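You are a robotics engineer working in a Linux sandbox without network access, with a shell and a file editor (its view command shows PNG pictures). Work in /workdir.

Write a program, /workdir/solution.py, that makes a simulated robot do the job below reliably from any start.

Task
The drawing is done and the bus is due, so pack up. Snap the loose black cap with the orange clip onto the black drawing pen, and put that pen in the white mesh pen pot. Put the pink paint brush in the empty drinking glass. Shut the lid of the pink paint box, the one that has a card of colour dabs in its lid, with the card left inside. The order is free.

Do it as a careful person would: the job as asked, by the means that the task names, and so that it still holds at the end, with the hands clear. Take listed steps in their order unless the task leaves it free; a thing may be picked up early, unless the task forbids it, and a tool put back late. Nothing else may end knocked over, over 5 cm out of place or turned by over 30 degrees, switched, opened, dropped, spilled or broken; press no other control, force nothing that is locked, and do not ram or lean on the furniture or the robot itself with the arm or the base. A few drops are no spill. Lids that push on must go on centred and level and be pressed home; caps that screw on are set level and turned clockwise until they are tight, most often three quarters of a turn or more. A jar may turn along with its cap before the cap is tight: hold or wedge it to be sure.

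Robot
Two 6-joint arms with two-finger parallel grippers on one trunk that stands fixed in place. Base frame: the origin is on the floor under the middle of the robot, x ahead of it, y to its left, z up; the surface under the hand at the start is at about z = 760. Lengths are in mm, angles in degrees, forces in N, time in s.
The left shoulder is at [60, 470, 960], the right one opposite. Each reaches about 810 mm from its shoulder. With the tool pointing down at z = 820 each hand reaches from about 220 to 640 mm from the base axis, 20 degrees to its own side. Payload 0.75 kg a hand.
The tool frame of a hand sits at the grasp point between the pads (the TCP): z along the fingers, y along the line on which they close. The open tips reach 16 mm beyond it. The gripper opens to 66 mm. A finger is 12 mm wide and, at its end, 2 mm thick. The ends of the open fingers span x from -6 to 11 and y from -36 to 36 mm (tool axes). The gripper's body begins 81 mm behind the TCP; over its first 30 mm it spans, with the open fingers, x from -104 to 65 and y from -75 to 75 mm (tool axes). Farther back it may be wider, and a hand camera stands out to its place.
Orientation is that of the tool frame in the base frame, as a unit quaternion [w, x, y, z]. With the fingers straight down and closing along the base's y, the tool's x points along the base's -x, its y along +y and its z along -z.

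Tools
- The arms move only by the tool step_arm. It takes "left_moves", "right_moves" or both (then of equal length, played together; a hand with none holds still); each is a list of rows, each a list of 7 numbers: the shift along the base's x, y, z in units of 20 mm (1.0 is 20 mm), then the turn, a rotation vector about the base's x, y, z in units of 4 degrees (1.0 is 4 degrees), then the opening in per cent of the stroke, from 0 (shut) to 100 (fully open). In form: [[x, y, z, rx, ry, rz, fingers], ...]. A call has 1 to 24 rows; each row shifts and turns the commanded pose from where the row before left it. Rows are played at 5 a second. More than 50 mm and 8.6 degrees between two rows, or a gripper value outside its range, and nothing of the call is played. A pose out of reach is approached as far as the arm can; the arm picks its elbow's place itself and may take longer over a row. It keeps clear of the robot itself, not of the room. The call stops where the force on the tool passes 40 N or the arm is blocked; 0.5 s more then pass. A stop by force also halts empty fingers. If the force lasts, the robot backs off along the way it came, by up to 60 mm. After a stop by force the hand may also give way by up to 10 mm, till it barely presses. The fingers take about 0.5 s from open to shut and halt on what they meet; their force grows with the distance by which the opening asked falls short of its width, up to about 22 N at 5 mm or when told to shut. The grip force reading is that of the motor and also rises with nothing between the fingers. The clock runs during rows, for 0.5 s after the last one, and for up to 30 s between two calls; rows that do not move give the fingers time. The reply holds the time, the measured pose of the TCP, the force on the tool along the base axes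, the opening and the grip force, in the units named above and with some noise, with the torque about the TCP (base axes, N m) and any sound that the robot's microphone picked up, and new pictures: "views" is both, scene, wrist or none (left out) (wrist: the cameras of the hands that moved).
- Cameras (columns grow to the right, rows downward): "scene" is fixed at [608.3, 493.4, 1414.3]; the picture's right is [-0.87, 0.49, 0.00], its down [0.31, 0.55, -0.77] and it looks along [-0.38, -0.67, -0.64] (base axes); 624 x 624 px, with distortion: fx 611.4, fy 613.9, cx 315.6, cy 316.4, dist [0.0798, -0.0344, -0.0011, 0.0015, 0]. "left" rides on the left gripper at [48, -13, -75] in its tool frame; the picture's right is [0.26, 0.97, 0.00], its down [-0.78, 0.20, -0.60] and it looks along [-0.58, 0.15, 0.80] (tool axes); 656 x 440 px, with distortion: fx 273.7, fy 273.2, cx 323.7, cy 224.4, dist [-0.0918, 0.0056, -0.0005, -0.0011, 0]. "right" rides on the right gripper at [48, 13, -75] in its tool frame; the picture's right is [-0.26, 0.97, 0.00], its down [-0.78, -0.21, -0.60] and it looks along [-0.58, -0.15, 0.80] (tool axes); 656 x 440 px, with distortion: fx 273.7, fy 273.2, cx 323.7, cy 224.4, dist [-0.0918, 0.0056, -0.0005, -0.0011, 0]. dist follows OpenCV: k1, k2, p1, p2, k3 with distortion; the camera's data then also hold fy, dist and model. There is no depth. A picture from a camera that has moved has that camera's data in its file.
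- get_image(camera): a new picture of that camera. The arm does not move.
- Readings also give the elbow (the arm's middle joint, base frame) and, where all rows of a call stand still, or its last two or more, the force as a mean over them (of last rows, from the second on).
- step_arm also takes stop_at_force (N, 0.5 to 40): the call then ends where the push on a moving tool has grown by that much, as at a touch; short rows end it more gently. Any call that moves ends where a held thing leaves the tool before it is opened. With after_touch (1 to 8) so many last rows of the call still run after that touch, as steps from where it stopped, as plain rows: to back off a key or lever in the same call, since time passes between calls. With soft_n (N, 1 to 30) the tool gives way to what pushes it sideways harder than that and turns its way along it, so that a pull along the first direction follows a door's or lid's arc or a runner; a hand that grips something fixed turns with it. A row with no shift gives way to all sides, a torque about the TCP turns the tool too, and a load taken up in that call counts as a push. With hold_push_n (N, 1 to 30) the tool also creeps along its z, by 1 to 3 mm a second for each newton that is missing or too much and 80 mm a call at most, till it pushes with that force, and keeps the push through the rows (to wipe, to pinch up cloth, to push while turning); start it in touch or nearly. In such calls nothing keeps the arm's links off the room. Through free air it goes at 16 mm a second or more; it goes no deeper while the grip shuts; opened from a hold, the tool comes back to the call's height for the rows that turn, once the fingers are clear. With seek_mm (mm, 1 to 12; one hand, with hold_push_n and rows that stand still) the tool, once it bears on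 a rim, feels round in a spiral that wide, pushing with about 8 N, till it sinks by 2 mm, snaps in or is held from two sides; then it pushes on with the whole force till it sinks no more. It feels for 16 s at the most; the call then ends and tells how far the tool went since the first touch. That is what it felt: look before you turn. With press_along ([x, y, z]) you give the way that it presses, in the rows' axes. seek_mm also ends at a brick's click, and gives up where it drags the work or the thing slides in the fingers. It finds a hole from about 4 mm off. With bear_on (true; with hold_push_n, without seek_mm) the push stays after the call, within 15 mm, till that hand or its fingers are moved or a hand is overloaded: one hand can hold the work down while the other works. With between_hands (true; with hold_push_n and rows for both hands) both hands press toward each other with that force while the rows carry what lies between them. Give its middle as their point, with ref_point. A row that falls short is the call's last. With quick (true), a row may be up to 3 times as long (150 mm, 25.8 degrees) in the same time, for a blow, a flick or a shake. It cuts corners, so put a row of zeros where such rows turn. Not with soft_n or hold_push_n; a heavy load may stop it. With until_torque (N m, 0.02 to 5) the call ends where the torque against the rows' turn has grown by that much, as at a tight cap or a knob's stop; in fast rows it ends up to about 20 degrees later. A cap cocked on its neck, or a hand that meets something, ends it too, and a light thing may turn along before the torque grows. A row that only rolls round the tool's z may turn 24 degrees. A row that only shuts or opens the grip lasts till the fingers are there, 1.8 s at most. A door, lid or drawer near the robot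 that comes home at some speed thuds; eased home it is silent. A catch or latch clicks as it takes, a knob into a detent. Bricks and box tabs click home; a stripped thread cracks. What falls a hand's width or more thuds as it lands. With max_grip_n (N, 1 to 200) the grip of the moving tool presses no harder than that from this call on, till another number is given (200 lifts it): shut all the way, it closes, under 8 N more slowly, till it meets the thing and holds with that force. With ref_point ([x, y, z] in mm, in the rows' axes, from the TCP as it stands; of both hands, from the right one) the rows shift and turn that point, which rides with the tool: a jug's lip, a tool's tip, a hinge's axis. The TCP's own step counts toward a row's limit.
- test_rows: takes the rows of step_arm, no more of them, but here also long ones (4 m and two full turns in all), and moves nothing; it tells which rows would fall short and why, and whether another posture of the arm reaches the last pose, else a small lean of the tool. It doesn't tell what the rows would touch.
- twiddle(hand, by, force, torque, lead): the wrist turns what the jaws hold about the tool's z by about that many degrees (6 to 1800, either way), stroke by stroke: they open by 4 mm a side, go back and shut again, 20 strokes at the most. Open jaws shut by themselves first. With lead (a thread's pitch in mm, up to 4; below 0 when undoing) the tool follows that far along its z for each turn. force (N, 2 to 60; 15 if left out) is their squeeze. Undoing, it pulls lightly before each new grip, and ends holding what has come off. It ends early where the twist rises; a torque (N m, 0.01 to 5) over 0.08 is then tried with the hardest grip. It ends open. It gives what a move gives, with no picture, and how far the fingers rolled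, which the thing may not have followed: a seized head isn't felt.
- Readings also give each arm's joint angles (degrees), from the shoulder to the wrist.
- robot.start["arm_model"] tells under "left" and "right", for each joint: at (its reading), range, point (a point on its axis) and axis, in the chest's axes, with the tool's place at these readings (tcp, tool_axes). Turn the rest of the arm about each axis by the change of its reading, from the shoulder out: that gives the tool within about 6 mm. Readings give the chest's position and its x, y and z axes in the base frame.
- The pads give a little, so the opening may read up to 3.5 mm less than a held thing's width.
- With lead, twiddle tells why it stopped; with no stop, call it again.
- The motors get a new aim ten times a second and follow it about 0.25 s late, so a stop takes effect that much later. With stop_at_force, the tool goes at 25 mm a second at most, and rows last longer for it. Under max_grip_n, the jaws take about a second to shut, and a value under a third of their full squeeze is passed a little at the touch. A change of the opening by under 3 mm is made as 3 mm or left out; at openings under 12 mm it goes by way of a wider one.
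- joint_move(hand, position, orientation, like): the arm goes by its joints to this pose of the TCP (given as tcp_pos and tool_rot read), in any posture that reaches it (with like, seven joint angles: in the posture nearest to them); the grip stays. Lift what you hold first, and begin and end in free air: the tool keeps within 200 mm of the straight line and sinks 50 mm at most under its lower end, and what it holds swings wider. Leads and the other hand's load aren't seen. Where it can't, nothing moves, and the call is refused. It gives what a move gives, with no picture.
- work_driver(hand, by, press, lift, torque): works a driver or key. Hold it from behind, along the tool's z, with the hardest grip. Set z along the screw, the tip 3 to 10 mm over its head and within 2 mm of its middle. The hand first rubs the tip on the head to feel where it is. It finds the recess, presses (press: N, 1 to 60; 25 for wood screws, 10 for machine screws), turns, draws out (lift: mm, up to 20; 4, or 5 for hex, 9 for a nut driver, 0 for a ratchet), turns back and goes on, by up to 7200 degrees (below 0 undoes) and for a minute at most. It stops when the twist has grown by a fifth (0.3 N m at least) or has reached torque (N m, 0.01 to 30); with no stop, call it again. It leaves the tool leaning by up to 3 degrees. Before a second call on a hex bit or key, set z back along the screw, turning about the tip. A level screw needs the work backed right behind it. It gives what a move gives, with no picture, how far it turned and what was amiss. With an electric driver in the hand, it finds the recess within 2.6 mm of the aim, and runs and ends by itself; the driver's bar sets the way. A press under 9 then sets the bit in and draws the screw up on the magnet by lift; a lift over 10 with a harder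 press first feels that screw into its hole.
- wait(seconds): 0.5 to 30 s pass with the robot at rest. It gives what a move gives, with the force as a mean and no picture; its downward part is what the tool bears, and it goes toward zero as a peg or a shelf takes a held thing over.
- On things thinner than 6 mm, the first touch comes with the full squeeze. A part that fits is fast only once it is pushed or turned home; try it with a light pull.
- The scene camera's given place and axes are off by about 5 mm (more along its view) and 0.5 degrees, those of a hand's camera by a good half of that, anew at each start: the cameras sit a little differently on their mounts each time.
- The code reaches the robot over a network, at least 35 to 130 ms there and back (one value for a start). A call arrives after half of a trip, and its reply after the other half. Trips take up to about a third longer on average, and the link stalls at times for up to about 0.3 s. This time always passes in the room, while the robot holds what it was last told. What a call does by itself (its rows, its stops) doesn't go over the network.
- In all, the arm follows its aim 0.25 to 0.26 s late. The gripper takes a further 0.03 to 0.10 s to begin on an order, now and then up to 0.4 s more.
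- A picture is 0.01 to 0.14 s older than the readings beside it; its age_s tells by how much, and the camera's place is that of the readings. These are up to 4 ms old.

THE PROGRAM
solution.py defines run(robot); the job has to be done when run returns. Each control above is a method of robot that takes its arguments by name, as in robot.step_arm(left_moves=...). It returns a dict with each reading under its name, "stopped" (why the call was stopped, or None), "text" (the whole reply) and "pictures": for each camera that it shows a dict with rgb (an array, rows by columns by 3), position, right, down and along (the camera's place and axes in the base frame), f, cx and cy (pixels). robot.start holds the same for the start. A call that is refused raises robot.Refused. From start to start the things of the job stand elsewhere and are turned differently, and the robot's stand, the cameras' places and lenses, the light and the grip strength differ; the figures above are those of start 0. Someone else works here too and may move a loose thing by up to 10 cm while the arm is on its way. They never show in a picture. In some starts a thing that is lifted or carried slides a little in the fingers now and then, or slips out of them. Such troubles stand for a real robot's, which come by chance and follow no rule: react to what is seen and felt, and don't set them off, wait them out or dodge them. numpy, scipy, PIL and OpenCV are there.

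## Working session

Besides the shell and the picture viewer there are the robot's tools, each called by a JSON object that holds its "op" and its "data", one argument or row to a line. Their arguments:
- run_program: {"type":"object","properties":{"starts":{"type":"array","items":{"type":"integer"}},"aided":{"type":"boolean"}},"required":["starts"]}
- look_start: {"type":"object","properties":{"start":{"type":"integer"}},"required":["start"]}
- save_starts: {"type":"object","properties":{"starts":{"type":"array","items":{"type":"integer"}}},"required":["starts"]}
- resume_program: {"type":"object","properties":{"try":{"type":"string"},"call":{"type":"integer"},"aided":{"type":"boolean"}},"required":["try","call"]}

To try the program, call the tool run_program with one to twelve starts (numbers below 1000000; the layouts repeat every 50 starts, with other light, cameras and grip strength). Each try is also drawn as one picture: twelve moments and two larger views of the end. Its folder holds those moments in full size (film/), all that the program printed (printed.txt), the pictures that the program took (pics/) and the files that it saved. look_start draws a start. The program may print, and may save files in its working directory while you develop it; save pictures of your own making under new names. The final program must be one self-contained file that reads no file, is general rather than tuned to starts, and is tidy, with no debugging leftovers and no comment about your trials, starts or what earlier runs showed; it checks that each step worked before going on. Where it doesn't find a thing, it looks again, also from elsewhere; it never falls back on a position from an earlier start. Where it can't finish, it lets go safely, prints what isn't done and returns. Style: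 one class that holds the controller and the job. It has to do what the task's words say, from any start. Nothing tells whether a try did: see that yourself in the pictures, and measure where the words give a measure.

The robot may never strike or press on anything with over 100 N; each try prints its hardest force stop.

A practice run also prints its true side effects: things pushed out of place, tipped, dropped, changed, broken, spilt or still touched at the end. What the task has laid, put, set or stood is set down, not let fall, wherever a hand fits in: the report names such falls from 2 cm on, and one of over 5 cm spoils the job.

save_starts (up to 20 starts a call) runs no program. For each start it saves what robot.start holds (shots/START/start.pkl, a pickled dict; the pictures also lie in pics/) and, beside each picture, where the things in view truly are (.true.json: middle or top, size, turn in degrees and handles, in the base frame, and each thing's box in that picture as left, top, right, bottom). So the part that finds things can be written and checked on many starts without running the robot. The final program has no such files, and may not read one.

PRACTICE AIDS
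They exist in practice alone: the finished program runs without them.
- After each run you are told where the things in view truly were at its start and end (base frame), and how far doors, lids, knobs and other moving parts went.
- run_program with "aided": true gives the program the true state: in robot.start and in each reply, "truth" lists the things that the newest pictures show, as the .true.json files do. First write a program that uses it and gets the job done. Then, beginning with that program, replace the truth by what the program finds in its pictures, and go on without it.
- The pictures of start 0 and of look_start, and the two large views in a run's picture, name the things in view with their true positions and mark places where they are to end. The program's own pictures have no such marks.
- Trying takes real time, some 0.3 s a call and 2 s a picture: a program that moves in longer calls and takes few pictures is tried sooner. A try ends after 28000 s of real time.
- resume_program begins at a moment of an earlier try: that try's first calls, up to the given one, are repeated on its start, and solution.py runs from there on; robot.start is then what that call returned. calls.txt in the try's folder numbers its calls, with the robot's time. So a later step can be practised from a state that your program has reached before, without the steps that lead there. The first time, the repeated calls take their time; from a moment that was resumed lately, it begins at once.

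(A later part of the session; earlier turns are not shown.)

```bash
cd /workdir/dev/parts; cat 40_box.py 50_find.py
```

```text
    # ------------------------------------------- the paint box and calibration

    def pan_template(self, yaw, step):
        """The tray of pans from above, as level_grid would show it, and its mask."""
        reach = 84.0
        local = self.level_grid([-reach] * 2, [reach + step / 2] * 2, 0.0, step / 2)[..., :2]
        local = local @ turn(Z, yaw)[:2, :2] + PANS.mean(0)[:2]
        offset = np.abs(local[:, :, None] - PANS[:, :2]) - [8.5, 7.5]
        nearest = offset.max(-1).argmin(-1)
        outside = offset.max(-1).min(-1)
        image = np.where((outside < 0)[..., None], PAN_COLOURS[nearest], 225)
        return blur(image, 1.2)[::2, ::2], (outside < 6)[::2, ::2].astype(np.float32)

    def pan_candidates(self, view, low, high, yaws):
        """Poses at which a view shows a tray of paint pans, the best first."""
        step = 3.0
        grid = self.level_grid(low, high, TABLE + PANS[0, 2], step / 2)
        image = blur(self.sample(view, view.rgb, grid), 1.2)[::2, ::2]
        grid = grid[::2, ::2]
        image -= blur(image.mean(2), 5)[..., None]
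        found = []
        for yaw in yaws:
            template, mask = self.pan_template(yaw, step)
            template -= (blur(template.mean(2) * mask, 5) / (blur(mask, 5) + 1e-6))[..., None]
            template = (template - template[mask > 0].mean(0)) * mask[..., None]
            energy = cv2.matchTemplate((image ** 2).sum(2), mask, cv2.TM_CCORR) + 300 * mask.sum()
            score = cv2.matchTemplate(image, template, cv2.TM_CCORR) / np.sqrt(energy * (template ** 2).sum())
            for _ in range(2):
                row, column = np.unravel_index(score.argmax(), score.shape)
                middle = grid[row + len(mask) // 2, column + len(mask) // 2]
                found.append(Record(score=score[row, column], yaw=yaw, lid=0.0,
                                    place=middle - turn(Z, yaw) @ PANS.mean(0)))
                score[max(row - 25, 0):row + 25, max(column - 25, 0):column + 25] = -1
        best = []
        for box in sorted(found, key=lambda box: -box.score):
            if box.score > 0.3 and all(np.linalg.norm(box.place - kept.place) > 100 for kept in best):
                best.append(box)
        return best

    def pan_pixels(self, view, box):
        """Which pans a view shows and where, from a rough pose of the box in it."""
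        darkest = blur(view.rgb.min(2), 0.6)
        tray = cv2.morphologyEx(darkest, cv2.MORPH_CLOSE, np.ones((41, 41), np.uint8))
        _, _, stats, centres = cv2.connectedComponentsWithStats(
            (darkest < 0.6 * tray).astype(np.uint8), connectivity=4)
        pans = box.place + PANS @ turn(Z, box.yaw).T
        camera = view.place, view.axes
        for tolerance in (0.45, 0.3, 0.15, 0.08):
            pixels = self.project(view, pans, camera)
            spans = np.stack([self.project(view, pans + turn(Z, box.yaw) @ side, camera) - pixels
                              for side in (17 * X, 15 * Y)], axis=-1)
            area = np.abs(np.linalg.det(spans)) + 1e-6
            apart = np.linalg.norm(pixels[:, None] - centres, axis=2)
            apart[np.abs(np.log(stats[:, 4] / area[:, None])) > 0.4] = np.inf
            good = apart.min(1) < tolerance * np.sqrt(area)
            if good.sum() < 12:
                return None
            seen = centres[apart.argmin(1)[good]]

            def moved(change):
                twist = rotation(change[3:])
                return box.place + twist @ (view.place - box.place) + change[:3], twist @ view.axes

            change = least_squares(lambda change: (self.project(view, pans[good], moved(change)) - seen).ravel(),
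                                   np.zeros(6), loss="soft_l1").x
            camera = moved(change)
        return Record(view=view, pans=PANS[good], pixels=seen, camera=camera)

    def sight_pans(self, view, turned=9):
        """The pans as a view shows them, near where the box was last seen and turned by so much at most."""
        box = self.box
        yaws = box.yaw + np.arange(-turned, turned + 1, 3)
        for rough in self.pan_candidates(view, box.place - 200, box.place + 200, yaws)[:1]:
            return self.pan_pixels(view, rough)
        return None

    def box_pose(self, sighting):
        """The place and the turn of the box whose pans were sighted."""
        sighting.view.place, sighting.view.axes = self.hand_camera(sighting.view.camera, sighting.view.q)
        seen = self.unproject(sighting.view, sighting.pixels, TABLE + PANS[0, 2])
        a, b = (points[:, 0] + 1j * points[:, 1] for points in (sighting.pans, seen))
        yaw = np.angle(np.vdot(a - a.mean(), b - b.mean()), deg=True)
        return seen.mean(0) - turn(Z, yaw) @ sighting.pans.mean(0), yaw

    def check_box(self, views):
        """Notes where views show the open box, and raises if that is not where it was."""
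        for sighting in filter(None, (self.sight_pans(view, 60) for view in views)):
            before = Record(**vars(self.box))
            self.box.place, self.box.yaw = self.box_pose(sighting)
            angle, contrast = self.lid_opening(sighting.view, self.box)
            if contrast > 25 and abs(angle - self.box.lid) > 8:
                self.box.lid = angle
            if (np.linalg.norm(self.box.place - before.place) > 8 or abs(self.box.yaw - before.yaw) > 4
                    or self.box.lid != before.lid):
                raise Trouble("the paint box has been moved")

    def lid_opening(self, view, box, camera=None):
        """The angle at which a view shows the card of dabs in a box's lid, and how clearly."""
        paint = blur(view.rgb.max(2) - view.rgb.min(2) + (255 - view.rgb.min(2)) / 2, 0.7)
        seen = Record(**{**vars(view), **dict(zip(("place", "axes"), camera or ()))})
        best = 0.0, 0.0
        for angle in np.arange(40, 186, 1.5):
            hinge, axes = self.lid_frame(box, angle)
            dabs, between = (self.sample(seen, paint, hinge + (DABS + shift) @ axes.T)
                             for shift in ([0, 0, 0], [10, 8.5, 0]))
            if (seen.place - hinge) @ axes[:, 2] < 0:
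                best = max(best, (np.median((dabs - between) * (between > 0)), angle))
        return best[::-1]

    def find_box(self):
        """Looks from above for a tray of pans with a card of dabs in its lid."""
        for ahead, side, tilt in itertools.product((250, 300), (170, -170, 330, -330), (8, 25)):
            hand = HANDS[side < 0]
            self.park(self.other(hand))
            self.travel(hand, self.inverse(hand, np.array([ahead, side, 1070.0]), turn(Y, -tilt) @ frame(-Z, -X)))
            view = self.look(hand)
            for box in self.pan_candidates(view, [200, side - 400], [800, side + 400], np.arange(-180, 180, 6))[:3]:
                sighting = self.pan_pixels(view, box)
                if sighting:
                    box.lid, contrast = self.lid_opening(view, box, sighting.camera)
                    if contrast > 25:
                        self.box = box
                        return self.mark_lane(self.lane.sighting if self.lane else sighting)
        raise Trouble("the paint box with the card of dabs was not found")

    def mark_lane(self, sighting):
        """The stretch of table, beside the box as first sighted, to which the arms keep when they are low."""
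        (x, y, _), _ = self.box_pose(sighting)
        self.lane = Record(front=x - 60, left=y + 210, right=y - 640, sighting=sighting)

    def fit_calibration(self, sightings):
        """Fits the arms' errors and the box's pose to the pans seen; gives each sighting's miss."""
        spread = np.r_[np.tile([2, 0.7, 0.7, 3, 3, 3, 2, 2, 7, 0.3, 0.3, 0.3, 0.5, 0.5], 2), 100, 100, 20]
        place, yaw = self.box.place, self.box.yaw

        def misses(values):
            for arm, own in zip(self.arm.values(), values[:28].reshape(2, 14)):
                arm.offset, arm.mount, arm.stand = own[:6], own[6:12], rotation([*own[12:], 0])
            self.box.place, self.box.yaw = place + [*values[28:30], 0], yaw + values[30]
            return [self.project(each.view, self.box.place + each.pans @ turn(Z, self.box.yaw).T,
                                 self.hand_camera(each.view.camera, each.view.q)) - each.pixels
                    for each in sightings]

        def residuals(values):
            # A shift of the whole grid in a picture is mostly play in the joints.
            parts = [np.r_[(miss - miss.mean(0)).ravel() / 0.25, miss.mean(0) / 0.4] for miss in misses(values)]
            return np.r_[np.concatenate(parts), values / spread]

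        values = least_squares(residuals, np.zeros(31), x_scale=spread).x
        return np.array([np.sqrt((miss ** 2).sum(1).mean()) for miss in misses(values)])

    def calibrate(self):
        """Finds where the hands and their cameras truly are, with the pans as the target."""
        sightings = []
        for hand in HANDS:
            self.park(self.other(hand))
            axes = turn(Z, self.box.yaw)
            views = self.look_at(hand, self.box.place + axes @ PANS.mean(0), (190, 320), 9,
                                 lambda sight: sight[2] < -0.6 and sight @ axes[:, 0] > -0.15)
            sightings += filter(None, map(self.sight_pans, views))
        while min(sum(each.view.camera == hand for each in sightings) for hand in HANDS) >= 6:
            errors = self.fit_calibration(sightings)
            if errors.max() < 2:
                for each in sightings:
                    each.view.place, each.view.axes = self.hand_camera(each.view.camera, each.view.q)
                self.box.lid = max((self.lid_opening(each.view, self.box) for each in sightings),
                                   key=lambda found: found[1])[0]
                return self.mark_lane(self.lane.sighting)
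            sightings.pop(errors.argmax())
        raise Trouble("too few good views of the paint pans")

    def survey(self):
        """Pictures that cover the table where the hands may work."""
        views = []
        for hand in HANDS[::-1]:
            self.make_way(self.other(hand), self.box.place - 200 * Y)
            for y in np.arange(self.lane.right + 130, self.lane.left - 150, 140):
                for x in self.lane.front + np.array([30, 190]):
                    if (y > 50) == (hand == "left"):
                        views += self.look_at(hand, np.array([x, y, TABLE]), (250, 300), 1,
                                              lambda sight: sight[2] < -0.85)
        return views

    # ------------------------------------------------------ finding the things

    def from_above(self, views, low, high, height, step):
        """A level grid, and for each view its feature maps on that grid and their weights."""
        grid = self.level_grid(low, high, height, step)
        layers = []
        for view in views:
            maps = self.sample(view, view.maps, grid)
            seen = cv2.erode(maps[..., SEEN], np.ones((3, 3))) > 0.99
            layers.append((maps, seen * np.minimum(1, (200 / np.linalg.norm(grid - view.place, axis=2)) ** 2)))
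        return grid, layers

    def work_area(self):
        return [self.lane.front - 100, self.lane.right], [self.lane.front + 350, self.lane.left]

    def locate_vessel(self, name, views, low, high, trusted=False):
        """Where, between two corners, views show a circle of edges at the height of a vessel's rim most clearly."""
        kind, step = VESSELS[name], 1.5
        grid, layers = self.from_above(views, np.subtract(low[:2], 45), np.add(high[:2], 45),
                                       TABLE + kind.rim_height, step)
        edges, black, weights = 0, 0, 0
        for maps, weight in layers:
            weight = weight > 0 if trusted else weight
            along_x, along_y = np.gradient(maps[..., TONE], step)
            slope = along_x + 1j * along_y
            edges += weight * slope ** 2 / (abs(slope) ** 2 + 0.015 ** 2)
            black += weight * maps[..., BLACK]
            weights += weight
        offset = step * (np.arange(-32, 33)[:, None] + 1j * np.arange(-32, 33))
        band = np.exp(-((abs(offset) - kind.rim) / kind.band) ** 2)
        band /= band.sum()
        radial = band * np.exp(2j * np.angle(offset))

        def round_rim(image, kernel):
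            return cv2.filter2D(image.astype(np.float32), -1, kernel, borderType=cv2.BORDER_CONSTANT)

        total = round_rim(weights, band) + 0.25
        score = (round_rim(edges.real, radial.real) + round_rim(edges.imag, radial.imag)) / total
        score -= blur(score, 8)
        white = round_rim(weights - black, band) / total
        score *= white > 0.6 if name == "pot" else 1
        if name == "glass" and "pot" in self.vessels:
            score *= np.linalg.norm(grid[..., :2] - self.vessels["pot"].place[:2], axis=2) > 60
        grid, score, total = (image[30:-30, 30:-30] for image in (grid, score, total))
        best = np.unravel_index(score.argmax(), score.shape)
        return Record(place=np.r_[grid[best][:2], TABLE], score=score[best], seen=total[best] - 0.25)

    def vessel_moved(self, name, views):
        """Whether views show that a vessel is no longer where it was."""
        place = self.vessels[name].place
        views = [view for view in views if angle_between(view.place - place - VESSELS[name].height * Z, Z) < 70]
        if not views:
            return False
        here, around = (self.locate_vessel(name, views, place - reach, place + reach, True) for reach in (9, 120))
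        elsewhere = around.score > here.score + 0.12
        return self.alarm(name, here.seen > 0.7 and (here.score < 0.14 or elsewhere)
                          or around.seen > 0.7 and around.score > 0.28 and elsewhere)

    def alarm(self, name, seems_moved):
        """Whether to believe a glance that a thing has moved: not if closer looks keep finding it in place."""
        self.alarms[name] += bool(seems_moved)
        return seems_moved and self.alarms[name] <= 3

    def rod_evidence(self, name, views, ends, axes):
        """How well the views bear out each pose of a slim thing: by its outline and by its mark.

        Each of the two comes as a sum and as the most that the sum could be.
        """
        kind = RODS[name]
        stations, radii = kind.profile
        along = np.linspace(stations[0], stations[-1], 3 * int(min(kind.length / 7, 14))).reshape(-1, 3)
        radius = np.interp(along, stations, radii)[..., None]
        axis = axes[:, None, None, :, 2]
        spine = ends[:, None, None] + along[..., None] * axis
        colour, first, last, stand_off = kind.mark
        on_and_off = np.r_[np.linspace(first, last, 12), first - 8, first - 5, last + 5, last + 8]
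        marks = ends[:, None] + on_and_off[:, None] * axes[:, None, :, 2] + stand_off * axes[:, None, :, 0]
        sums = np.zeros((4, len(ends)))
        for view in views:
            sight = spine[:, len(along) // 2, None, :1] - view.place
            distance = np.linalg.norm(sight, axis=-1, keepdims=True)
            sight /= distance
            across = np.cross(axis, sight)
            across /= np.linalg.norm(across, axis=-1, keepdims=True) + 1e-9
            upward = np.cross(sight, across)
            gap = 0.3 + 1.2 * distance / view.focal[0]
            pairs = [[spine + side * (radius + way * gap) * across for side in (-1, 1)] for way in (-1, 1)]
            bulge = kind.radius * abs((sight * axis).sum(-1, keepdims=True))
            for points, way in zip(pairs, (-1, 1)):
                points += [ends[:, None, None] + end * kind.length * axis
                           + (2 * end - 1) * (bulge + way * gap) * upward
                           + np.array([[-0.4], [0], [0.4]]) * radii[-end] * across for end in kind.ends]
            inner, outer = (self.sample(view, view.maps, np.concatenate(points, axis=1)) for points in pairs)
            weight = np.minimum(1, 200 / distance.ravel()) ** 2
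            seen = np.minimum(inner, outer)[..., SEEN].min(-1) > 0.99
            seen = seen * np.r_[np.ones(2 * len(along)), np.full(len(kind.ends), 2)] * weight[:, None]
            contrast = abs((outer - inner)[..., TONE].mean(-1))
            black = 1
            if "pen" in name:
                body = self.sample(view, view.maps, spine + [[-0.5], [0], [0.5]] * radius * across)
                black = 1 - 2.5 * np.median((1 - body[..., BLACK]) * body[..., SEEN], axis=-1).mean(1)
            mark = self.sample(view, view.maps, marks)
            shown = mark[..., colour] * mark[..., SEEN]
            shown = np.maximum(shown[:, :12].mean(1) - 0.7 * (stand_off == 0) * shown[:, 12:].mean(1), 0)
            facing = np.clip(1.5 - stand_off / 3 * (sight[:, 0, 0] * axes[:, :, 0]).sum(1), 0, 1) * weight
            sums += [black * (seen * contrast / (contrast + 0.25)).sum(1), seen.sum(1),
                     facing * shown, facing * mark[:, :12, SEEN].mean(1)]
        return sums

    def rod_scores(self, name, views, ends, axes, expected=False):
        """One score for each pose. Where the thing is expected, its mark may well be hidden."""
        outline, outline_most, mark, mark_most = self.rod_evidence(name, views, ends, axes)
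        doubt = 2 + min(RODS[name].length, 130) / 20
        return (outline / (outline_most + doubt) - 0.1) * (0.25 + np.sqrt((mark + 0.1 * expected) / (mark_most + 0.15)))

    def narrow_down(self, scores, start, spread):
        """The values near a start to which scores(), which takes many at once, gives the most."""
        middle, spread = np.array(start, float), np.array(spread, float)
        for _ in range(9):
            values = middle + spread * self.random.normal(size=(150, len(middle)))
            values[0] = middle
            best = values[np.argsort(-scores(values))[:15]]
            middle, spread = best.mean(0), 0.35 * spread + 0.8 * best.std(0)
        return middle[None]

    def fit_rod(self, name, views, poses, start, spread, expected=False):
        """The best of the ends and axes that poses() makes from values near a start."""
        def scores(values):
            return self.rod_scores(name, views, *poses(values), expected)

        values = self.narrow_down(scores, start, spread)
        ends, axes = poses(values)
        return Record(name=name, end=ends[0], axes=axes[0], score=scores(values)[0], sure=False)

    def locate_rod(self, name, views, low, high):
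        """Poses at which views show a slim thing on the table, lying or (the cap) standing, the best first."""
        kind = RODS[name]
        colour, first, last, stand_off = kind.mark
        anchor = np.array([stand_off, 0, (first + last) / 2])
        views = [self.without_hidden(view) for view in views]
        found = []
        for standing in (True, False) if name == "cap" else (False,):
            def poses(values):
                """From x and y of the mark's middle, the heading, and the roll about the thing's axis."""
                tilt = np.full(len(values), 0 if standing else 90)
                axes = Rotation.from_euler("ZYZ", np.c_[values[:, 2], tilt, values[:, 3]], degrees=True).as_matrix()
                ends = np.c_[values[:, :2] - (axes @ anchor)[:, :2],
                             np.full(len(values), TABLE + (0 if standing else kind.radius))]
                return ends, axes

            rolls = (100, 180, 260) if stand_off and not standing else (0,)
            seeds = self.mark_spots(name, views, low, high, TABLE + (anchor[2] if standing else kind.radius))
            tries = np.array([[*seed, yaw, roll] for seed in seeds for yaw in range(0, 360, 3) for roll in rolls])
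            scores = self.rod_scores(name, views, *poses(tries)).reshape(len(seeds), -1)
            for best in np.argsort(-scores.max(1))[:4]:
                start = tries.reshape(len(seeds), -1, 4)[best, scores[best].argmax()]
                if not stand_off:  # the spot may lie anywhere along the thing
                    slid = np.array([start + [*slide * heading(start[2])[:2], way, 0]
                                     for slide in range(-130, 131, 2) for way in (0, 180)])
                    start = slid[self.rod_scores(name, views, *poses(slid)).argmax()]
                spread = [2, 2, 20, 0] if standing else [2, 2, 200 / kind.length, 25 * (stand_off > 0)]
                found.append(self.fit_rod(name, views, poses, start, spread))
        return sorted(found, key=lambda rod: -rod.score)

    def without_hidden(self, view):
        """A view in which the table behind the vessels and the box's lid counts as not seen."""
        hinge, axes = self.lid_frame(self.box, self.box.lid)
        corners = itertools.product((0, -LID_LENGTH), (-BOX_HALF[1], BOX_HALF[1]), (0, LID_THICK))
        solids = [hinge + np.array(list(corners)) @ axes.T]
        for name, vessel in self.vessels.items():
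            kind = VESSELS[name]
            solids.append([vessel.place + radius * heading(angle) + height * Z for angle in range(0, 360, 20)
                           for radius, height in ((kind.foot + 8, 0), (kind.radius + 3, kind.height))])
        mask = view.maps[..., SEEN].copy()
        for points in solids:
            self.cover(view, mask, np.array(points))
        return Record(**{**vars(view), "maps": np.dstack([view.maps[..., :SEEN], mask])})

    def mark_spots(self, name, views, low, high, height):
        """The places at this height where the views agree best on a small spot of the colour of a thing's mark."""
        grid, layers = self.from_above(views, low, high, height, 1.5)
        total = sum(weight for _, weight in layers) + 0.3
        spots = blur(sum(weight * maps[..., RODS[name].mark[0]] for maps, weight in layers) / total, 1.2)
        spots -= 1.5 * blur(spots, 8)
        local = (grid - self.box.place) @ turn(Z, self.box.yaw)
        spots[(abs(local[..., :2]) < BOX_HALF).all(-1)] = -1
        brush = self.rods.get("brush")
        if brush and name != "brush" and brush.score > RODS["brush"].sure:
            spots[self.rod_distance(brush, grid * [1, 1, 0] + TABLE * Z) < 9] = -1
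        seeds = []
        for _ in range(24):
            row, column = np.unravel_index(spots.argmax(), spots.shape)
            seeds.append(grid[row, column, :2])
            spots[max(row - 12, 0):row + 13, max(column - 12, 0):column + 13] = -1
        return seeds

    def close_views(self, point, facing=np.zeros(3)):
        """Pictures of a point from near by and not from behind, by an empty hand if one gets there."""
        hands = sorted(HANDS, key=lambda hand: np.linalg.norm(point - self.arm[hand].shoulder)
                       + 400 * bool(self.arm[hand].load))
        views = []
        for distances, hand in itertools.product(((140, 230), (230, 330)), hands):
            if len(views) < 2:
                self.make_way(self.other(hand), point)
                views += self.look_at(hand, point, distances, 3,
                                      lambda sight: sight[2] < -0.6 and sight @ facing < 0.1)
        return views

    def find_vessel(self, name):
        """Looks closely at where a vessel was last seen and, if it is gone, all over the table.

        Gives the last views.
        """
        guess = self.vessels.get(name)
        for _ in range(5):
            if not guess:
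                self.vessels.pop(name, None)
                guess = self.locate_vessel(name, self.survey(), *self.work_area())
            views = self.close_views(guess.place + VESSELS[name].height * Z)
            found = self.locate_vessel(name, views, guess.place - 120, guess.place + 120) if views else None
            if not found or found.score < 0.2:
                guess = None
                continue
            moved = np.linalg.norm(found.place - guess.place) > 20
            self.vessels[name] = guess = found
            if not moved and found.score > 0.24:
                return views
        raise Trouble("the %s was not found" % name)

    def find_rod(self, name):
        """Looks closely at where a slim thing was last seen and, if it is gone, all over the table."""
        kind = RODS[name]
        guesses = [self.rods[name]] if name in self.rods else []
        if guesses and guesses[0].sure:
            return guesses[0]
        surveys = 0
        for _ in range(10):
            if not guesses:
                if surveys == 2:
                    break
                surveys += 1
                guesses = self.locate_rod(name, self.survey(), *self.work_area())[:3]
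            guess = guesses.pop(0)
            place = self.middle(guess)
            views = self.close_views(place, guess.axes[:, 0] * (guess.score > 0 and guess.axes[2, 2] > 0.7))
            for vessel in list(self.vessels):
                if vessel not in self.stood.values() and self.vessel_moved(vessel, views):
                    self.find_vessel(vessel)
            if views:
                found = self.locate_rod(name, views, place - 170, place + 170)[0]
                if found.score > kind.sure and np.linalg.norm(self.middle(found) - place) < 30:
                    self.rods[name], found.sure = found, True
                    self.stood.pop(name, None)
                    return found
                if found.score > max(0.6 * kind.sure, guess.score * (np.linalg.norm(found.end - guess.end) < 10)):
                    guesses.insert(0, found)
        self.rods.pop(name, None)
        raise Trouble("the %s was not found" % name)

    def rod_moved(self, rod, view):
        """Whether a view shows that a slim thing is no longer where it was found on the table."""
        def poses(values):
            return rod.end + np.c_[values, np.zeros(len(values))], np.tile(rod.axes, (len(values), 1, 1))

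        seen = self.fit_rod(rod.name, [view], poses, [0, 0], [1, 1], True)
        return self.alarm(rod.name, seen.score < 0.06 or np.linalg.norm(seen.end - rod.end) > 4.5)

    def fit_load(self, load, tcp, axes, views):
        """How views show a load to lie between the pads; most likely it has hardly moved."""
        axis = load.axes[:, 2]
        along = (PAD - load.end) @ axis

        def poses(values):
            """From the slide along the load, its shifts across and towards a pad, and its swivel."""
            swivel = Rotation.from_rotvec(values[:, 3:] * Y, degrees=True).as_matrix()
            pivot = load.end * [1, 0, 1] + along * axis + values[:, 1:3] @ [np.cross(Y, axis), Y]
            ends = pivot - (along + values[:, :1]) * (swivel @ axis)
            return tcp + ends @ axes.T, axes @ swivel @ load.axes

        def scores(values):
            return (self.rod_support(load.name, views, *poses(values))
                    - 0.3 * np.log1p((values / [2, 1.5, 0.5, 3]) ** 2).sum(1))

        spreads = np.array([[1.5, 1, 0.5, 2.5], [4, 2, 0.5, 6], [12, 5, 0.5, 18], [4, 2, 0.5, 60]])
        tries = self.random.normal(size=(6000, 4)) * np.tile(spreads, (1500, 1))
        values = np.vstack([self.narrow_down(scores, start, [2, 0.7, 0.4, 1.5])
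                            for start in tries[np.argsort(-scores(tries))[:3]]])
        best = scores(values).argmax()
        ends, turned = poses(values)
        return Record(name=load.name, end=ends[best], axes=turned[best], score=scores(values)[best])

    def rod_support(self, name, views, ends, axes):
        """The evidence for each pose of a slim thing that is known to be there, less what chance would give."""
        outline, outline_most, mark, mark_most = self.rod_evidence(name, views, ends, axes)
        return outline - 0.2 * outline_most + 5 * (mark - 0.1 * mark_most)

    def measure_load(self, hand, views):
        """Notes how a load lies between the pads, as these views show it."""
        seen = self.fit_load(self.arm[hand].load, *self.pose(hand), views)
        if seen.score > 1:
            self.arm[hand].load = self.as_load(seen, *self.pose(hand))

    def inspect(self, hand, target):
        """Measures a load with its hand's camera and with the other one, aimed at a point."""
        closing = self.pose(hand)[1][:, 1]
        views = self.look_at(self.other(hand), target, (130, 210), 2, shown=hand,
                             accept=lambda sight: sight[2] < -0.25 and abs(sight @ closing) > 0.65)
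        self.measure_load(hand, views + [self.look(hand, hand)])
```

```bash
cd /workdir/dev/parts; cat 60_hand.py 70_job.py
```

```text
    # ------------------------------------------------------- taking and giving

    @staticmethod
    def grasp_load(name, grasps, choice, along, slant):
        """A slim thing in tool axes, at the best place of the pads. Three numbers
        from 0 to 1 choose one of the grasps and the values within its ranges."""
        alongs, slants = grasps[min(int(choice * len(grasps)), len(grasps) - 1)]
        axes = turn(Y, -np.interp(slant, [0, 1], slants))
        return Record(name=name, end=PAD - np.interp(along, [0, 1], alongs) * axes[:, 2], axes=axes)

    @staticmethod
    def off_the_table(tcp, axes):
        """The nearest place, without a shift towards a pad, at which the open fingers do not reach into the table."""
        corners = np.array([[PAD[0] + x, y * PICK_OPENING / 2, TIP] for x in (-6, 6) for y in (-1, 1)])
        upward = Z - axes[:, 1] * axes[2, 1]
        return tcp + upward / upward[2] * max(0, TABLE - (tcp + corners @ axes.T)[:, 2].min())

    def holder_of(self, name):
        return next((hand for hand, arm in self.arm.items() if arm.load and arm.load.name == name), None)

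    def plan_pick(self, hand, rod, grasps):
        """How a hand can take a slim thing off the table; None if it cannot. The pads keep off the cap's clip."""
        axis = rod.axes[:, 2]
        standing = axis[2] > 0.7
        square = rod.axes[:, 1] if standing else np.cross(Z, axis)

        def rate(choice, along, slant, roll, flip):
            load = self.grasp_load(rod.name, grasps, choice, along, slant)
            tcp, axes = self.carrying(load, rod.end, axis, turn(axis, roll + 180 * (flip > 0)) @ square)
            if axes[2, 2] > -0.5:
                return None
            tcp = self.off_the_table(tcp, axes)
            poses = [(tcp - RETREAT * axes[:, 2], axes), (tcp, axes)]
            plan = self.ease(hand, poses, PICK_OPENING, [rod.name, "table", "arm", "load"])
            if plan:
                plan.score -= abs(roll) / 2 + 5 * abs(slant - 0.5)
            return plan

        for roll in (18, 90) if standing else (18,):
            plan = self.best_of(rate, [0, 0, 0, -roll, -1], [1, 1, 1, roll, 1], 900)
            if plan:
                return plan
        return None

    def pick(self, rod, plan):
        """Takes a slim thing off the table, after a last look at it."""
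        hand, (above, (tcp, axes)) = plan.hand, plan.poses
        rod.sure = False
        self.make_way(self.other(hand), tcp)
        if not self.ease(hand, plan.poses, PICK_OPENING, [rod.name, "table"]):
            raise Trouble("the way to the %s is blocked" % rod.name)
        self.grip(hand, PICK_OPENING)
        self.travel(hand, plan.postures[0], 1.5)
        if self.rod_moved(rod, self.look(hand)):
            raise Trouble("the %s is no longer where it was" % rod.name)
        if rod.axes[2, 2] > 0.7:
            self.glide(hand, tcp, axes, step=5, tolerance=1)
        else:
            self.glide(hand, tcp - 2.2 * Z, axes, step=5)
        taken = self.take_hold(hand, rod)
        if taken:
            self.homes.setdefault(rod.name, rod)
            del self.rods[rod.name]
        self.glide(hand, *above)
        if not taken:
            raise Trouble("the %s hand missed the %s" % (hand, rod.name))

    def take_hold(self, hand, rod):
        """Shuts the fingers on a slim thing, and opens them again if they do not come to its width."""
        fits = -4.5 < self.grip(hand, 0) - 2 * RODS[rod.name].radius < 3
        self.relax(hand)
        if fits:
            self.arm[hand].load, self.arm[hand].passing = self.as_load(rod, *self.pose(hand)), False
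        else:
            self.grip(hand, PICK_OPENING)
        return fits

    def let_go(self, hand, passed_on=False):
        """Opens the fingers and draws them back along themselves."""
        self.relax(hand)
        if passed_on:
            self.arm[hand].load = None
        else:
            self.write_off(hand)
        self.grip(hand, PICK_OPENING)
        self.back_off(hand)

    def back_off(self, hand):
        tcp, axes = self.pose(hand)
        self.glide(hand, tcp - RETREAT * axes[:, 2], step=6)

    def set_down(self, hand):
        """Lays a hand's load on the table, as near to where it was taken from as can be. The cap may stand."""
        load = self.arm[hand].load
        kind, home = RODS[load.name], self.homes[load.name]

        def rate(x, y, yaw, tilt, spin):
            standing = load.name == "cap" and tilt < 90
            axis = Z if standing else turn(Z, yaw) @ turn(Y, tilt)[:, 2]
            middle = np.array([x, y, TABLE + abs(axis[2]) * kind.length / 2 + kind.radius * (not standing)])
            tcp, axes = self.carrying(load, middle - axis * kind.length / 2, axis,
                                      turn(axis, spin) @ heading(yaw + 90))
            if axes[2, 2] > -0.4:
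                return None
            tcp = self.off_the_table(tcp, axes)
            poses = [(tcp + 35 * Z, axes), (tcp, axes), (tcp - RETREAT * axes[:, 2], axes)]
            plan = self.ease(hand, poses, PICK_OPENING, ["table", "arm"], 8)
            if plan:
                plan.score -= (np.linalg.norm(middle - self.middle(home)) / 5 + 30 * abs(axes[2, 1])
                               + abs(tilt - 90) * (not standing) + 10 * np.linalg.norm(np.cross(axis, home.axes[:, 2])))
            return plan

        plan = self.best_of(rate, [self.lane.front + 20, self.middle(home)[1] - 250, -180, 65, -180],
                            [self.lane.front + 200, self.middle(home)[1] + 250, 180, 115, 180], 4000)
        if not plan:
            raise Trouble("there is no room to set the %s down" % load.name)
        self.make_way(self.other(hand), plan.poses[1][0])
        self.travel(hand, plan.postures[0], 1.5)
        self.glide(hand, *plan.poses[1], step=4)
        self.let_go(hand)

    def plan_meeting(self, holder, held, second_load, capping):
        """Postures in which both hands have hold of one slim thing, low over the table.

        To cap the pen, the thing is upright and the second hand comes down along
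        it, closing across the first so that neither part can swivel away. Else
        the second hand comes along its own fingers, open.
        """
        mover = self.other(holder)
        length = RODS[held.name].length

        def rate(x, y, z, yaw, tilt, spin, twist, *grasp):
            axis = turn(Z, yaw) @ turn(Y, tilt)[:, 2]
            end = np.array([x, y, z + abs(axis[2]) * length / 2]) - axis * length / 2
            closing = turn(axis, spin) @ heading(yaw + 90)
            pose = self.carrying(held, end, axis, closing)
            if self.joint_margin(holder, self.inverse(holder, *pose)) < 6:
                return None
            skew = 0.45 * (abs(twist) - 90) * capping
            load = second_load(*grasp)
            tcp, axes = self.carrying(load, end, axis,
                                      turn(axis, np.sign(twist) * (90 + skew) if capping else twist) @ closing)
            back = -axis * (CAP_DEPTH + 25) if capping else -axes[:, 2] * RETREAT
            second = self.ease(mover, [(tcp + back, axes), (tcp, axes), (tcp - 0.3 * capping * back, axes)],
                               PICK_OPENING, ["arm"], 15)
            first = second and self.ease(holder, [pose, (pose[0] - RETREAT * pose[1][:, 2], pose[1])],
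                                         PICK_OPENING, ["arm"], 15)
            if not first:
                return None
            gap = min(self.sphere_gap(self.spheres(holder, a, 20, False), self.spheres(mover, b, 20, False))
                      for a, b in itertools.product(first.postures, second.postures[:2]))
            if gap < 6:
                return None
            over_box = np.clip(y - self.box.place[1] + 140, 0, 100)
            score = (first.score + second.score + min(gap, 18) - (z - TABLE) / 12 - over_box / 15 - abs(skew) / 8
                     - capping * (180 - tilt) / 2.5 - max(self.lane.front + 50 - x, 0) / 5)
            return Record(score=score, holder=first, mover=second, load=load)

        low = [self.lane.front - 10, -120, TABLE + 25, -180, 155 if capping else 40, -180, -180, 0, 0, 0]
        high = [self.lane.front + 110, 150, TABLE + 200, 180, 180 if capping else 140, 180, 180, 1, 1, 1]
        return self.best_of(rate, low, high, 9000)

    def hand_over(self, giver, grasps):
        """Passes a load to the other hand, which takes it by one of these grasps."""
        taker, name = self.other(giver), self.arm[giver].load.name
        if self.arm[taker].load:
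            self.set_down(taker)
        plan = grasps and self.plan_meeting(giver, self.arm[giver].load,
                                            lambda *grasp: self.grasp_load(name, grasps, *grasp), False)
        if not plan:
            self.set_down(giver)
            raise Trouble("the hands cannot meet to pass the %s on" % name)
        self.park(taker)
        self.travel(giver, plan.holder.postures[0])
        self.inspect(giver, plan.mover.poses[1][0])
        rod = self.held(giver)
        tcp, axes = self.carrying(plan.load, rod.end, rod.axes[:, 2], plan.mover.poses[1][1][:, 1])
        self.grip(taker, PICK_OPENING)
        self.travel(taker, self.inverse(taker, tcp - RETREAT * axes[:, 2], axes), 1.5)
        self.glide(taker, tcp, axes, step=5, tolerance=1)
        self.relax(taker)
        if not self.take_hold(taker, rod):
            self.back_off(taker)
            raise Trouble("the %s hand missed the %s" % (taker, name))
        self.let_go(giver, passed_on=True)

    def fetch(self, name, grasps):
        """Gets a slim thing into a hand, by one of the grasps given for that hand; tells which hand.

        If need be, the other hand takes it first and passes it on.
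        """
        if not self.holder_of(name):
            rod = self.find_rod(name)
            ways = [(hand, grasps[hand], False) for hand in grasps]
            ways += [(self.other(hand), PASSING_GRASPS.get(name), True) for hand in grasps if grasps[hand]]
            for hand, choice, passing in ways:
                plan = choice and self.plan_pick(hand, rod, choice)
                if plan:
                    break
            else:
                rod.sure = False
                raise Trouble("no hand reaches the %s" % name)
            if self.arm[hand].load:
                self.set_down(hand)
            self.pick(rod, plan)
            self.arm[hand].passing = passing
        hand = self.holder_of(name)
        if self.arm[hand].passing or hand not in grasps:
            self.hand_over(hand, grasps.get(self.other(hand)))
        return self.holder_of(name)

    # --------------------------------------------------------------- the job

    def take_stock(self):
        """Calibrates the arms and finds everything."""
        self.find_box()
        self.calibrate()
        views = self.survey()
        for name in VESSELS:
            vessel = self.locate_vessel(name, views, *self.work_area())
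            if vessel.score > 0.22:
                self.vessels[name] = vessel
            else:
                self.find_vessel(name)
        for name in ("brush", "pen", "cap"):
            self.rods[name] = self.locate_rod(name, views, *self.work_area())[0]

    def shut_lid(self):
        """Swings the lid over with shut fingers and presses it home, while the other hand watches the box."""
        hand = min(HANDS, key=lambda hand: np.linalg.norm(self.box.place - self.arm[hand].shoulder))
        box_axes = turn(Z, self.box.yaw)

        def arc(tilt, lean, along, count):
            axes = box_axes @ turn(X, tilt) @ turn(Y, lean) @ frame(-Z, -X)
            lids = [self.lid_frame(self.box, angle) for angle in np.linspace(self.box.lid + 18, 0, count)]
            return [(hinge + lid @ [12 - LID_LENGTH, along, LID_THICK + 1] - axes @ [PAD[0], 0, TIP], axes)
                    for hinge, lid in lids]

        def rate(tilt, lean, along):
            poses = arc(tilt, lean, along, 5)
            plan = self.ease(hand, [(poses[0][0] + 40 * Z, poses[0][1]), *poses], 0, ["box", "arm"])
            if plan:
                plan.score -= abs(tilt) / 10 + abs(lean) / 5 + abs(along) / 4
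            return plan

        plan = self.best_of(rate, [-45, -10, -25], [45, 5, 25], 200)
        plan = plan or self.best_of(rate, [-60, -45, -60], [60, 20, 60], 600)
        if not plan:
            raise Trouble("the lid is out of reach")
        self.park(hand)
        views = self.watch_over(plan, self.box.place + BOX_HEIGHT * Z, 280,
                                lambda sight: sight[2] < -0.5 and sight @ box_axes[:, 0] > 0.1)
        self.check_box(views)
        self.grip(hand, 0)
        self.travel(hand, plan.postures[0])
        self.check_box([self.look(view.camera) for view in views])
        self.heard = ""
        poses = arc(*plan.values, 50)
        swung = self.glide(hand, *poses[0]) and self.follow(hand, [self.inverse(hand, *pose) for pose in poses[1:]])
        for force in range(4, 36, 4):
            if not swung or "click" in self.heard or not self.press(hand, -force * Z):
                break
        tcp, _ = self.pose(hand)
        self.relax(hand)
        self.glide(hand, tcp + 50 * Z)
        if "click" not in self.heard:
            raise Trouble("the lid did not click shut")
        self.box.lid = 0.0

    def cap_pen(self):
        """Holds the pen nib up in one hand and pushes the cap on with the other."""
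        cap_hand = self.holder_of("cap")
        if not cap_hand:
            cap = self.find_rod("cap")
            cap_hand = next((hand for hand in HANDS if self.plan_pick(hand, cap, GRASPS["cap"])), HANDS[0])
        pen_hand = self.fetch("pen", {self.other(cap_hand): GRASPS["pen"]})
        self.fetch("cap", {cap_hand: GRASPS["cap"]})
        pen, cap = self.arm[pen_hand], self.arm[cap_hand]
        plan = self.plan_meeting(pen_hand, self.capped(pen.load), lambda *_: self.capped(cap.load), True)
        if not plan:
            self.empty_hands()
            raise Trouble("the hands cannot meet to cap the pen")
        self.make_way(cap_hand, plan.holder.poses[0][0])
        self.travel(pen_hand, plan.holder.postures[0])
        self.inspect(pen_hand, self.held(pen_hand).end)
        self.heard = ""
        with contextlib.suppress(Slip):
            self.push_cap_on(cap_hand, plan.mover.poses[1][1][:, 1])
        if self.heard.rfind("snap") <= self.heard.rfind("pop"):
            if cap.load:
                self.set_down(cap_hand)  # it may have been pushed askew in the fingers
            raise Trouble("the cap did not snap on")
        for name in ("cap", "pen"):
            self.homes["capped pen"] = self.homes[name]
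            if name in self.rods:
                self.rods["capped pen"] = Record(**vars(self.capped(self.rods.pop(name))), score=0, sure=False)
        for arm in (pen, cap):
            if arm.load:
                arm.load = self.capped(arm.load)
                self.rods.pop("capped pen", None)
        if pen.load and cap.load:
            self.let_go(pen_hand, passed_on=True)

    def push_cap_on(self, hand, closing):
        """Slips the cap over the nib and presses harder and harder till it snaps; else draws it off again."""
        arm, holder = self.arm[hand], self.other(hand)

        def mouth():
            """Where the cap's mouth is, in the pen's axes."""
            pen = self.held(holder)
            return (self.held(hand).end - pen.end) @ pen.axes

        def pose_at(depth):
            pen = self.held(holder)
            return self.carrying(arm.load, pen.end + depth * pen.axes[:, 2], -pen.axes[:, 2], closing)

        self.travel(hand, self.inverse(hand, *pose_at(-25)))
        self.glide(hand, *pose_at(-7), step=4)
        self.settle(hand, self.inverse(hand, *pose_at(-7)), 0.7, arm.load.end)
        self.glide(hand, *pose_at(6), step=3)
        for force, seek in ((12, 4), (12, 6), (12, 8), (13, 0), (17, 0), (22, 0), (28, 0)):
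            if "snap" in self.heard or mouth()[2] > CAP_DEPTH + 8 or np.linalg.norm(mouth()[:2]) > 7:
                break
            if bool(seek) == (mouth()[2] < 17):  # it feels its way until it is past the barrel's shoulder
                self.command(hand, [arm.aim] * (2 if seek else 10), hold_push_n=force,
                             press_along=self.held(holder).axes[:, 2].tolist(), **({"seek_mm": seek} if seek else {}))
        for each in HANDS:
            self.relax(each)
        if "snap" not in self.heard:
            self.glide(hand, self.pose(hand)[0] - (mouth()[2] + 30) * self.held(holder).axes[:, 2], step=4)

    @staticmethod
    def capped(part):
        """The capped pen that the pen or the cap is to be a part of."""
        length = RODS["cap"].length
        if part.name == "pen":
            return Record(name="capped pen", axes=part.axes, end=part.end - (length - CAP_DEPTH) * part.axes[:, 2])
        return Record(name="capped pen", axes=part.axes * [1, -1, -1], end=part.end + length * part.axes[:, 2])

    def plan_stow(self, hand, load, name, like=None):
        """How a hand can stand a load in a vessel, leaning towards the rim; None if it cannot.

        With an earlier plan, the new one keeps near to that and clear of the other arm.
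        """
        vessel, kind, rod = self.vessels[name], VESSELS[name], RODS[load.name]
        first_down = (PAD - load.end) @ load.axes[:, 2] > rod.length / 2
        depth = kind.height - kind.floor
        ignore = [name, "table"] + ["arm"] * (not like) + ["load"] * (load is not self.arm[hand].load)

        def rate(yaw, lean, spin):
            up = turn(Z, yaw) @ turn(Y, lean)[:, 2]
            span = depth * np.tan(np.radians(lean))
            spare = kind.foot + kind.rim - kind.band - 2 * rod.radius - span
            foot = vessel.place + (kind.floor + 2) * Z - heading(yaw) * (kind.foot - rod.radius - spare / 2)
            closing = turn(up, spin) @ heading(yaw + 90)
            tcp, axes = (self.carrying(load, foot, up, closing) if first_down
                         else self.carrying(load, foot + rod.length * up, -up, closing))
            entry = tcp + vessel.place + (kind.height + 25) * Z - foot
            plan = self.ease(hand, [(entry, axes), (tcp, axes), (tcp - RETREAT * axes[:, 2], axes)],
                             PICK_OPENING, ignore, 8)
            if not plan:
                return None
            spheres = self.spheres(hand, plan.postures[1], PICK_OPENING, loaded=False)
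            outside = np.linalg.norm(spheres[:, :2] - vessel.place[:2], axis=1) - kind.rim
            wall = np.hypot(outside, np.maximum(spheres[:, 2] - TABLE - kind.height, 0))
            gap = (wall - kind.band - spheres[:, 3]).min()
            plan.score += min(gap, 12) - abs(lean - 17) / 2
            return plan if gap > 3 and axes[2, 2] < -0.15 else None

        if like:
            return self.best_of(rate, like.values - [8, 3, 8], like.values + [8, 2, 8], 150)
        return self.best_of(rate, [-180, 6, -180], [180, 22, 180], 1200)

    def stow(self, name, vessel_name):
        """Stands a slim thing in a vessel."""
        views = self.find_vessel(vessel_name)
        if not self.stands_in(name, vessel_name, views):
            hand = self.holder_of(name)
            if hand and not self.plan_stow(hand, self.arm[hand].load, vessel_name):
                self.arm[hand].passing = True
            grasps = {hand: [grasp for grasp in GRASPS[name]
                             if self.plan_stow(hand, self.grasp_load(name, [grasp], 0, 0.5, 0.5), vessel_name)]
                      for hand in HANDS[::-1]}
            views = self.lower_into(self.fetch(name, grasps), vessel_name)
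            if not self.stands_in(name, vessel_name, views):
                raise Trouble("the %s is not seen in the %s" % (name, vessel_name))
        self.rods.pop(name, None)

    def stands_in(self, name, vessel_name, views):
        return self.stood.get(name) == vessel_name

    def lower_into(self, hand, name):
        """Stands a hand's load in a vessel, while the other hand watches; gives views of the outcome."""
        arm = self.arm[hand]
        plan = self.plan_stow(hand, arm.load, name)
        if not plan:
            raise Trouble("the %s hand does not reach the %s" % (hand, name))
        rim = self.vessels[name].place + VESSELS[name].height * Z
        self.make_way(hand, rim)
        views = self.watch_over(plan, rim + 20 * Z, 200, lambda sight: -0.85 < sight[2] < -0.4)
        cameras = [view.camera for view in views] + [hand]
        self.travel(hand, plan.postures[0])
        views = [self.look(camera, hand) for camera in cameras]
        if self.vessel_moved(name, views):
            raise Trouble("the %s has been moved" % name)
        self.measure_load(hand, views)
        plan = self.plan_stow(hand, arm.load, name, plan)
        if not plan:
            raise Trouble("the %s has turned in the fingers" % arm.load.name)
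        entry, bottom, _ = plan.poses
        self.glide(hand, *entry, tolerance=1.5)
        lowered = self.glide(hand, *bottom, step=5, tolerance=1.5)
        if not lowered or self.vessel_moved(name, [self.look(camera) for camera in cameras]):
            self.glide(hand, *entry, step=5)
            raise Trouble("the %s did not go into the %s" % (arm.load.name, name))
        self.let_go(hand)
        return [self.look(camera) for camera in cameras]

    def empty_hands(self):
        for hand in HANDS:
            if self.arm[hand].load:
                self.set_down(hand)

    def attempt(self, step, *things):
        """Repeats a step, which starts from however things stand, till it has worked; tells whether it has."""
        for _ in range(8):
            try:
                step(*things)
                return True
            except (Trouble, self.robot.Refused) as trouble:
                print("Trouble:", trouble)
                for arm in self.arm.values():
                    arm.adrift |= not isinstance(trouble, Trouble)
        return False

    def work(self):
        """Does the job and tells what is not done."""
        steps = {"shut the paint box": (self.shut_lid,),
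                 "cap the pen": (self.cap_pen,),
                 "put the pen in the pot": (self.stow, "capped pen", "pot"),
                 "put the brush in the glass": (self.stow, "brush", "glass")}
        undone = list(steps)
        if self.attempt(self.take_stock):
            for title, step in steps.items():
                if "capped pen" in step and "cap the pen" in undone:
                    continue
                if self.attempt(*step):
                    undone.remove(title)
                else:
                    self.attempt(self.empty_hands)
        for hand in HANDS:
            self.attempt(self.park, hand)
        print("Not done: " + "; ".join(undone) if undone else "All packed up.")


def run(robot):
    PackUp(robot).work()
```

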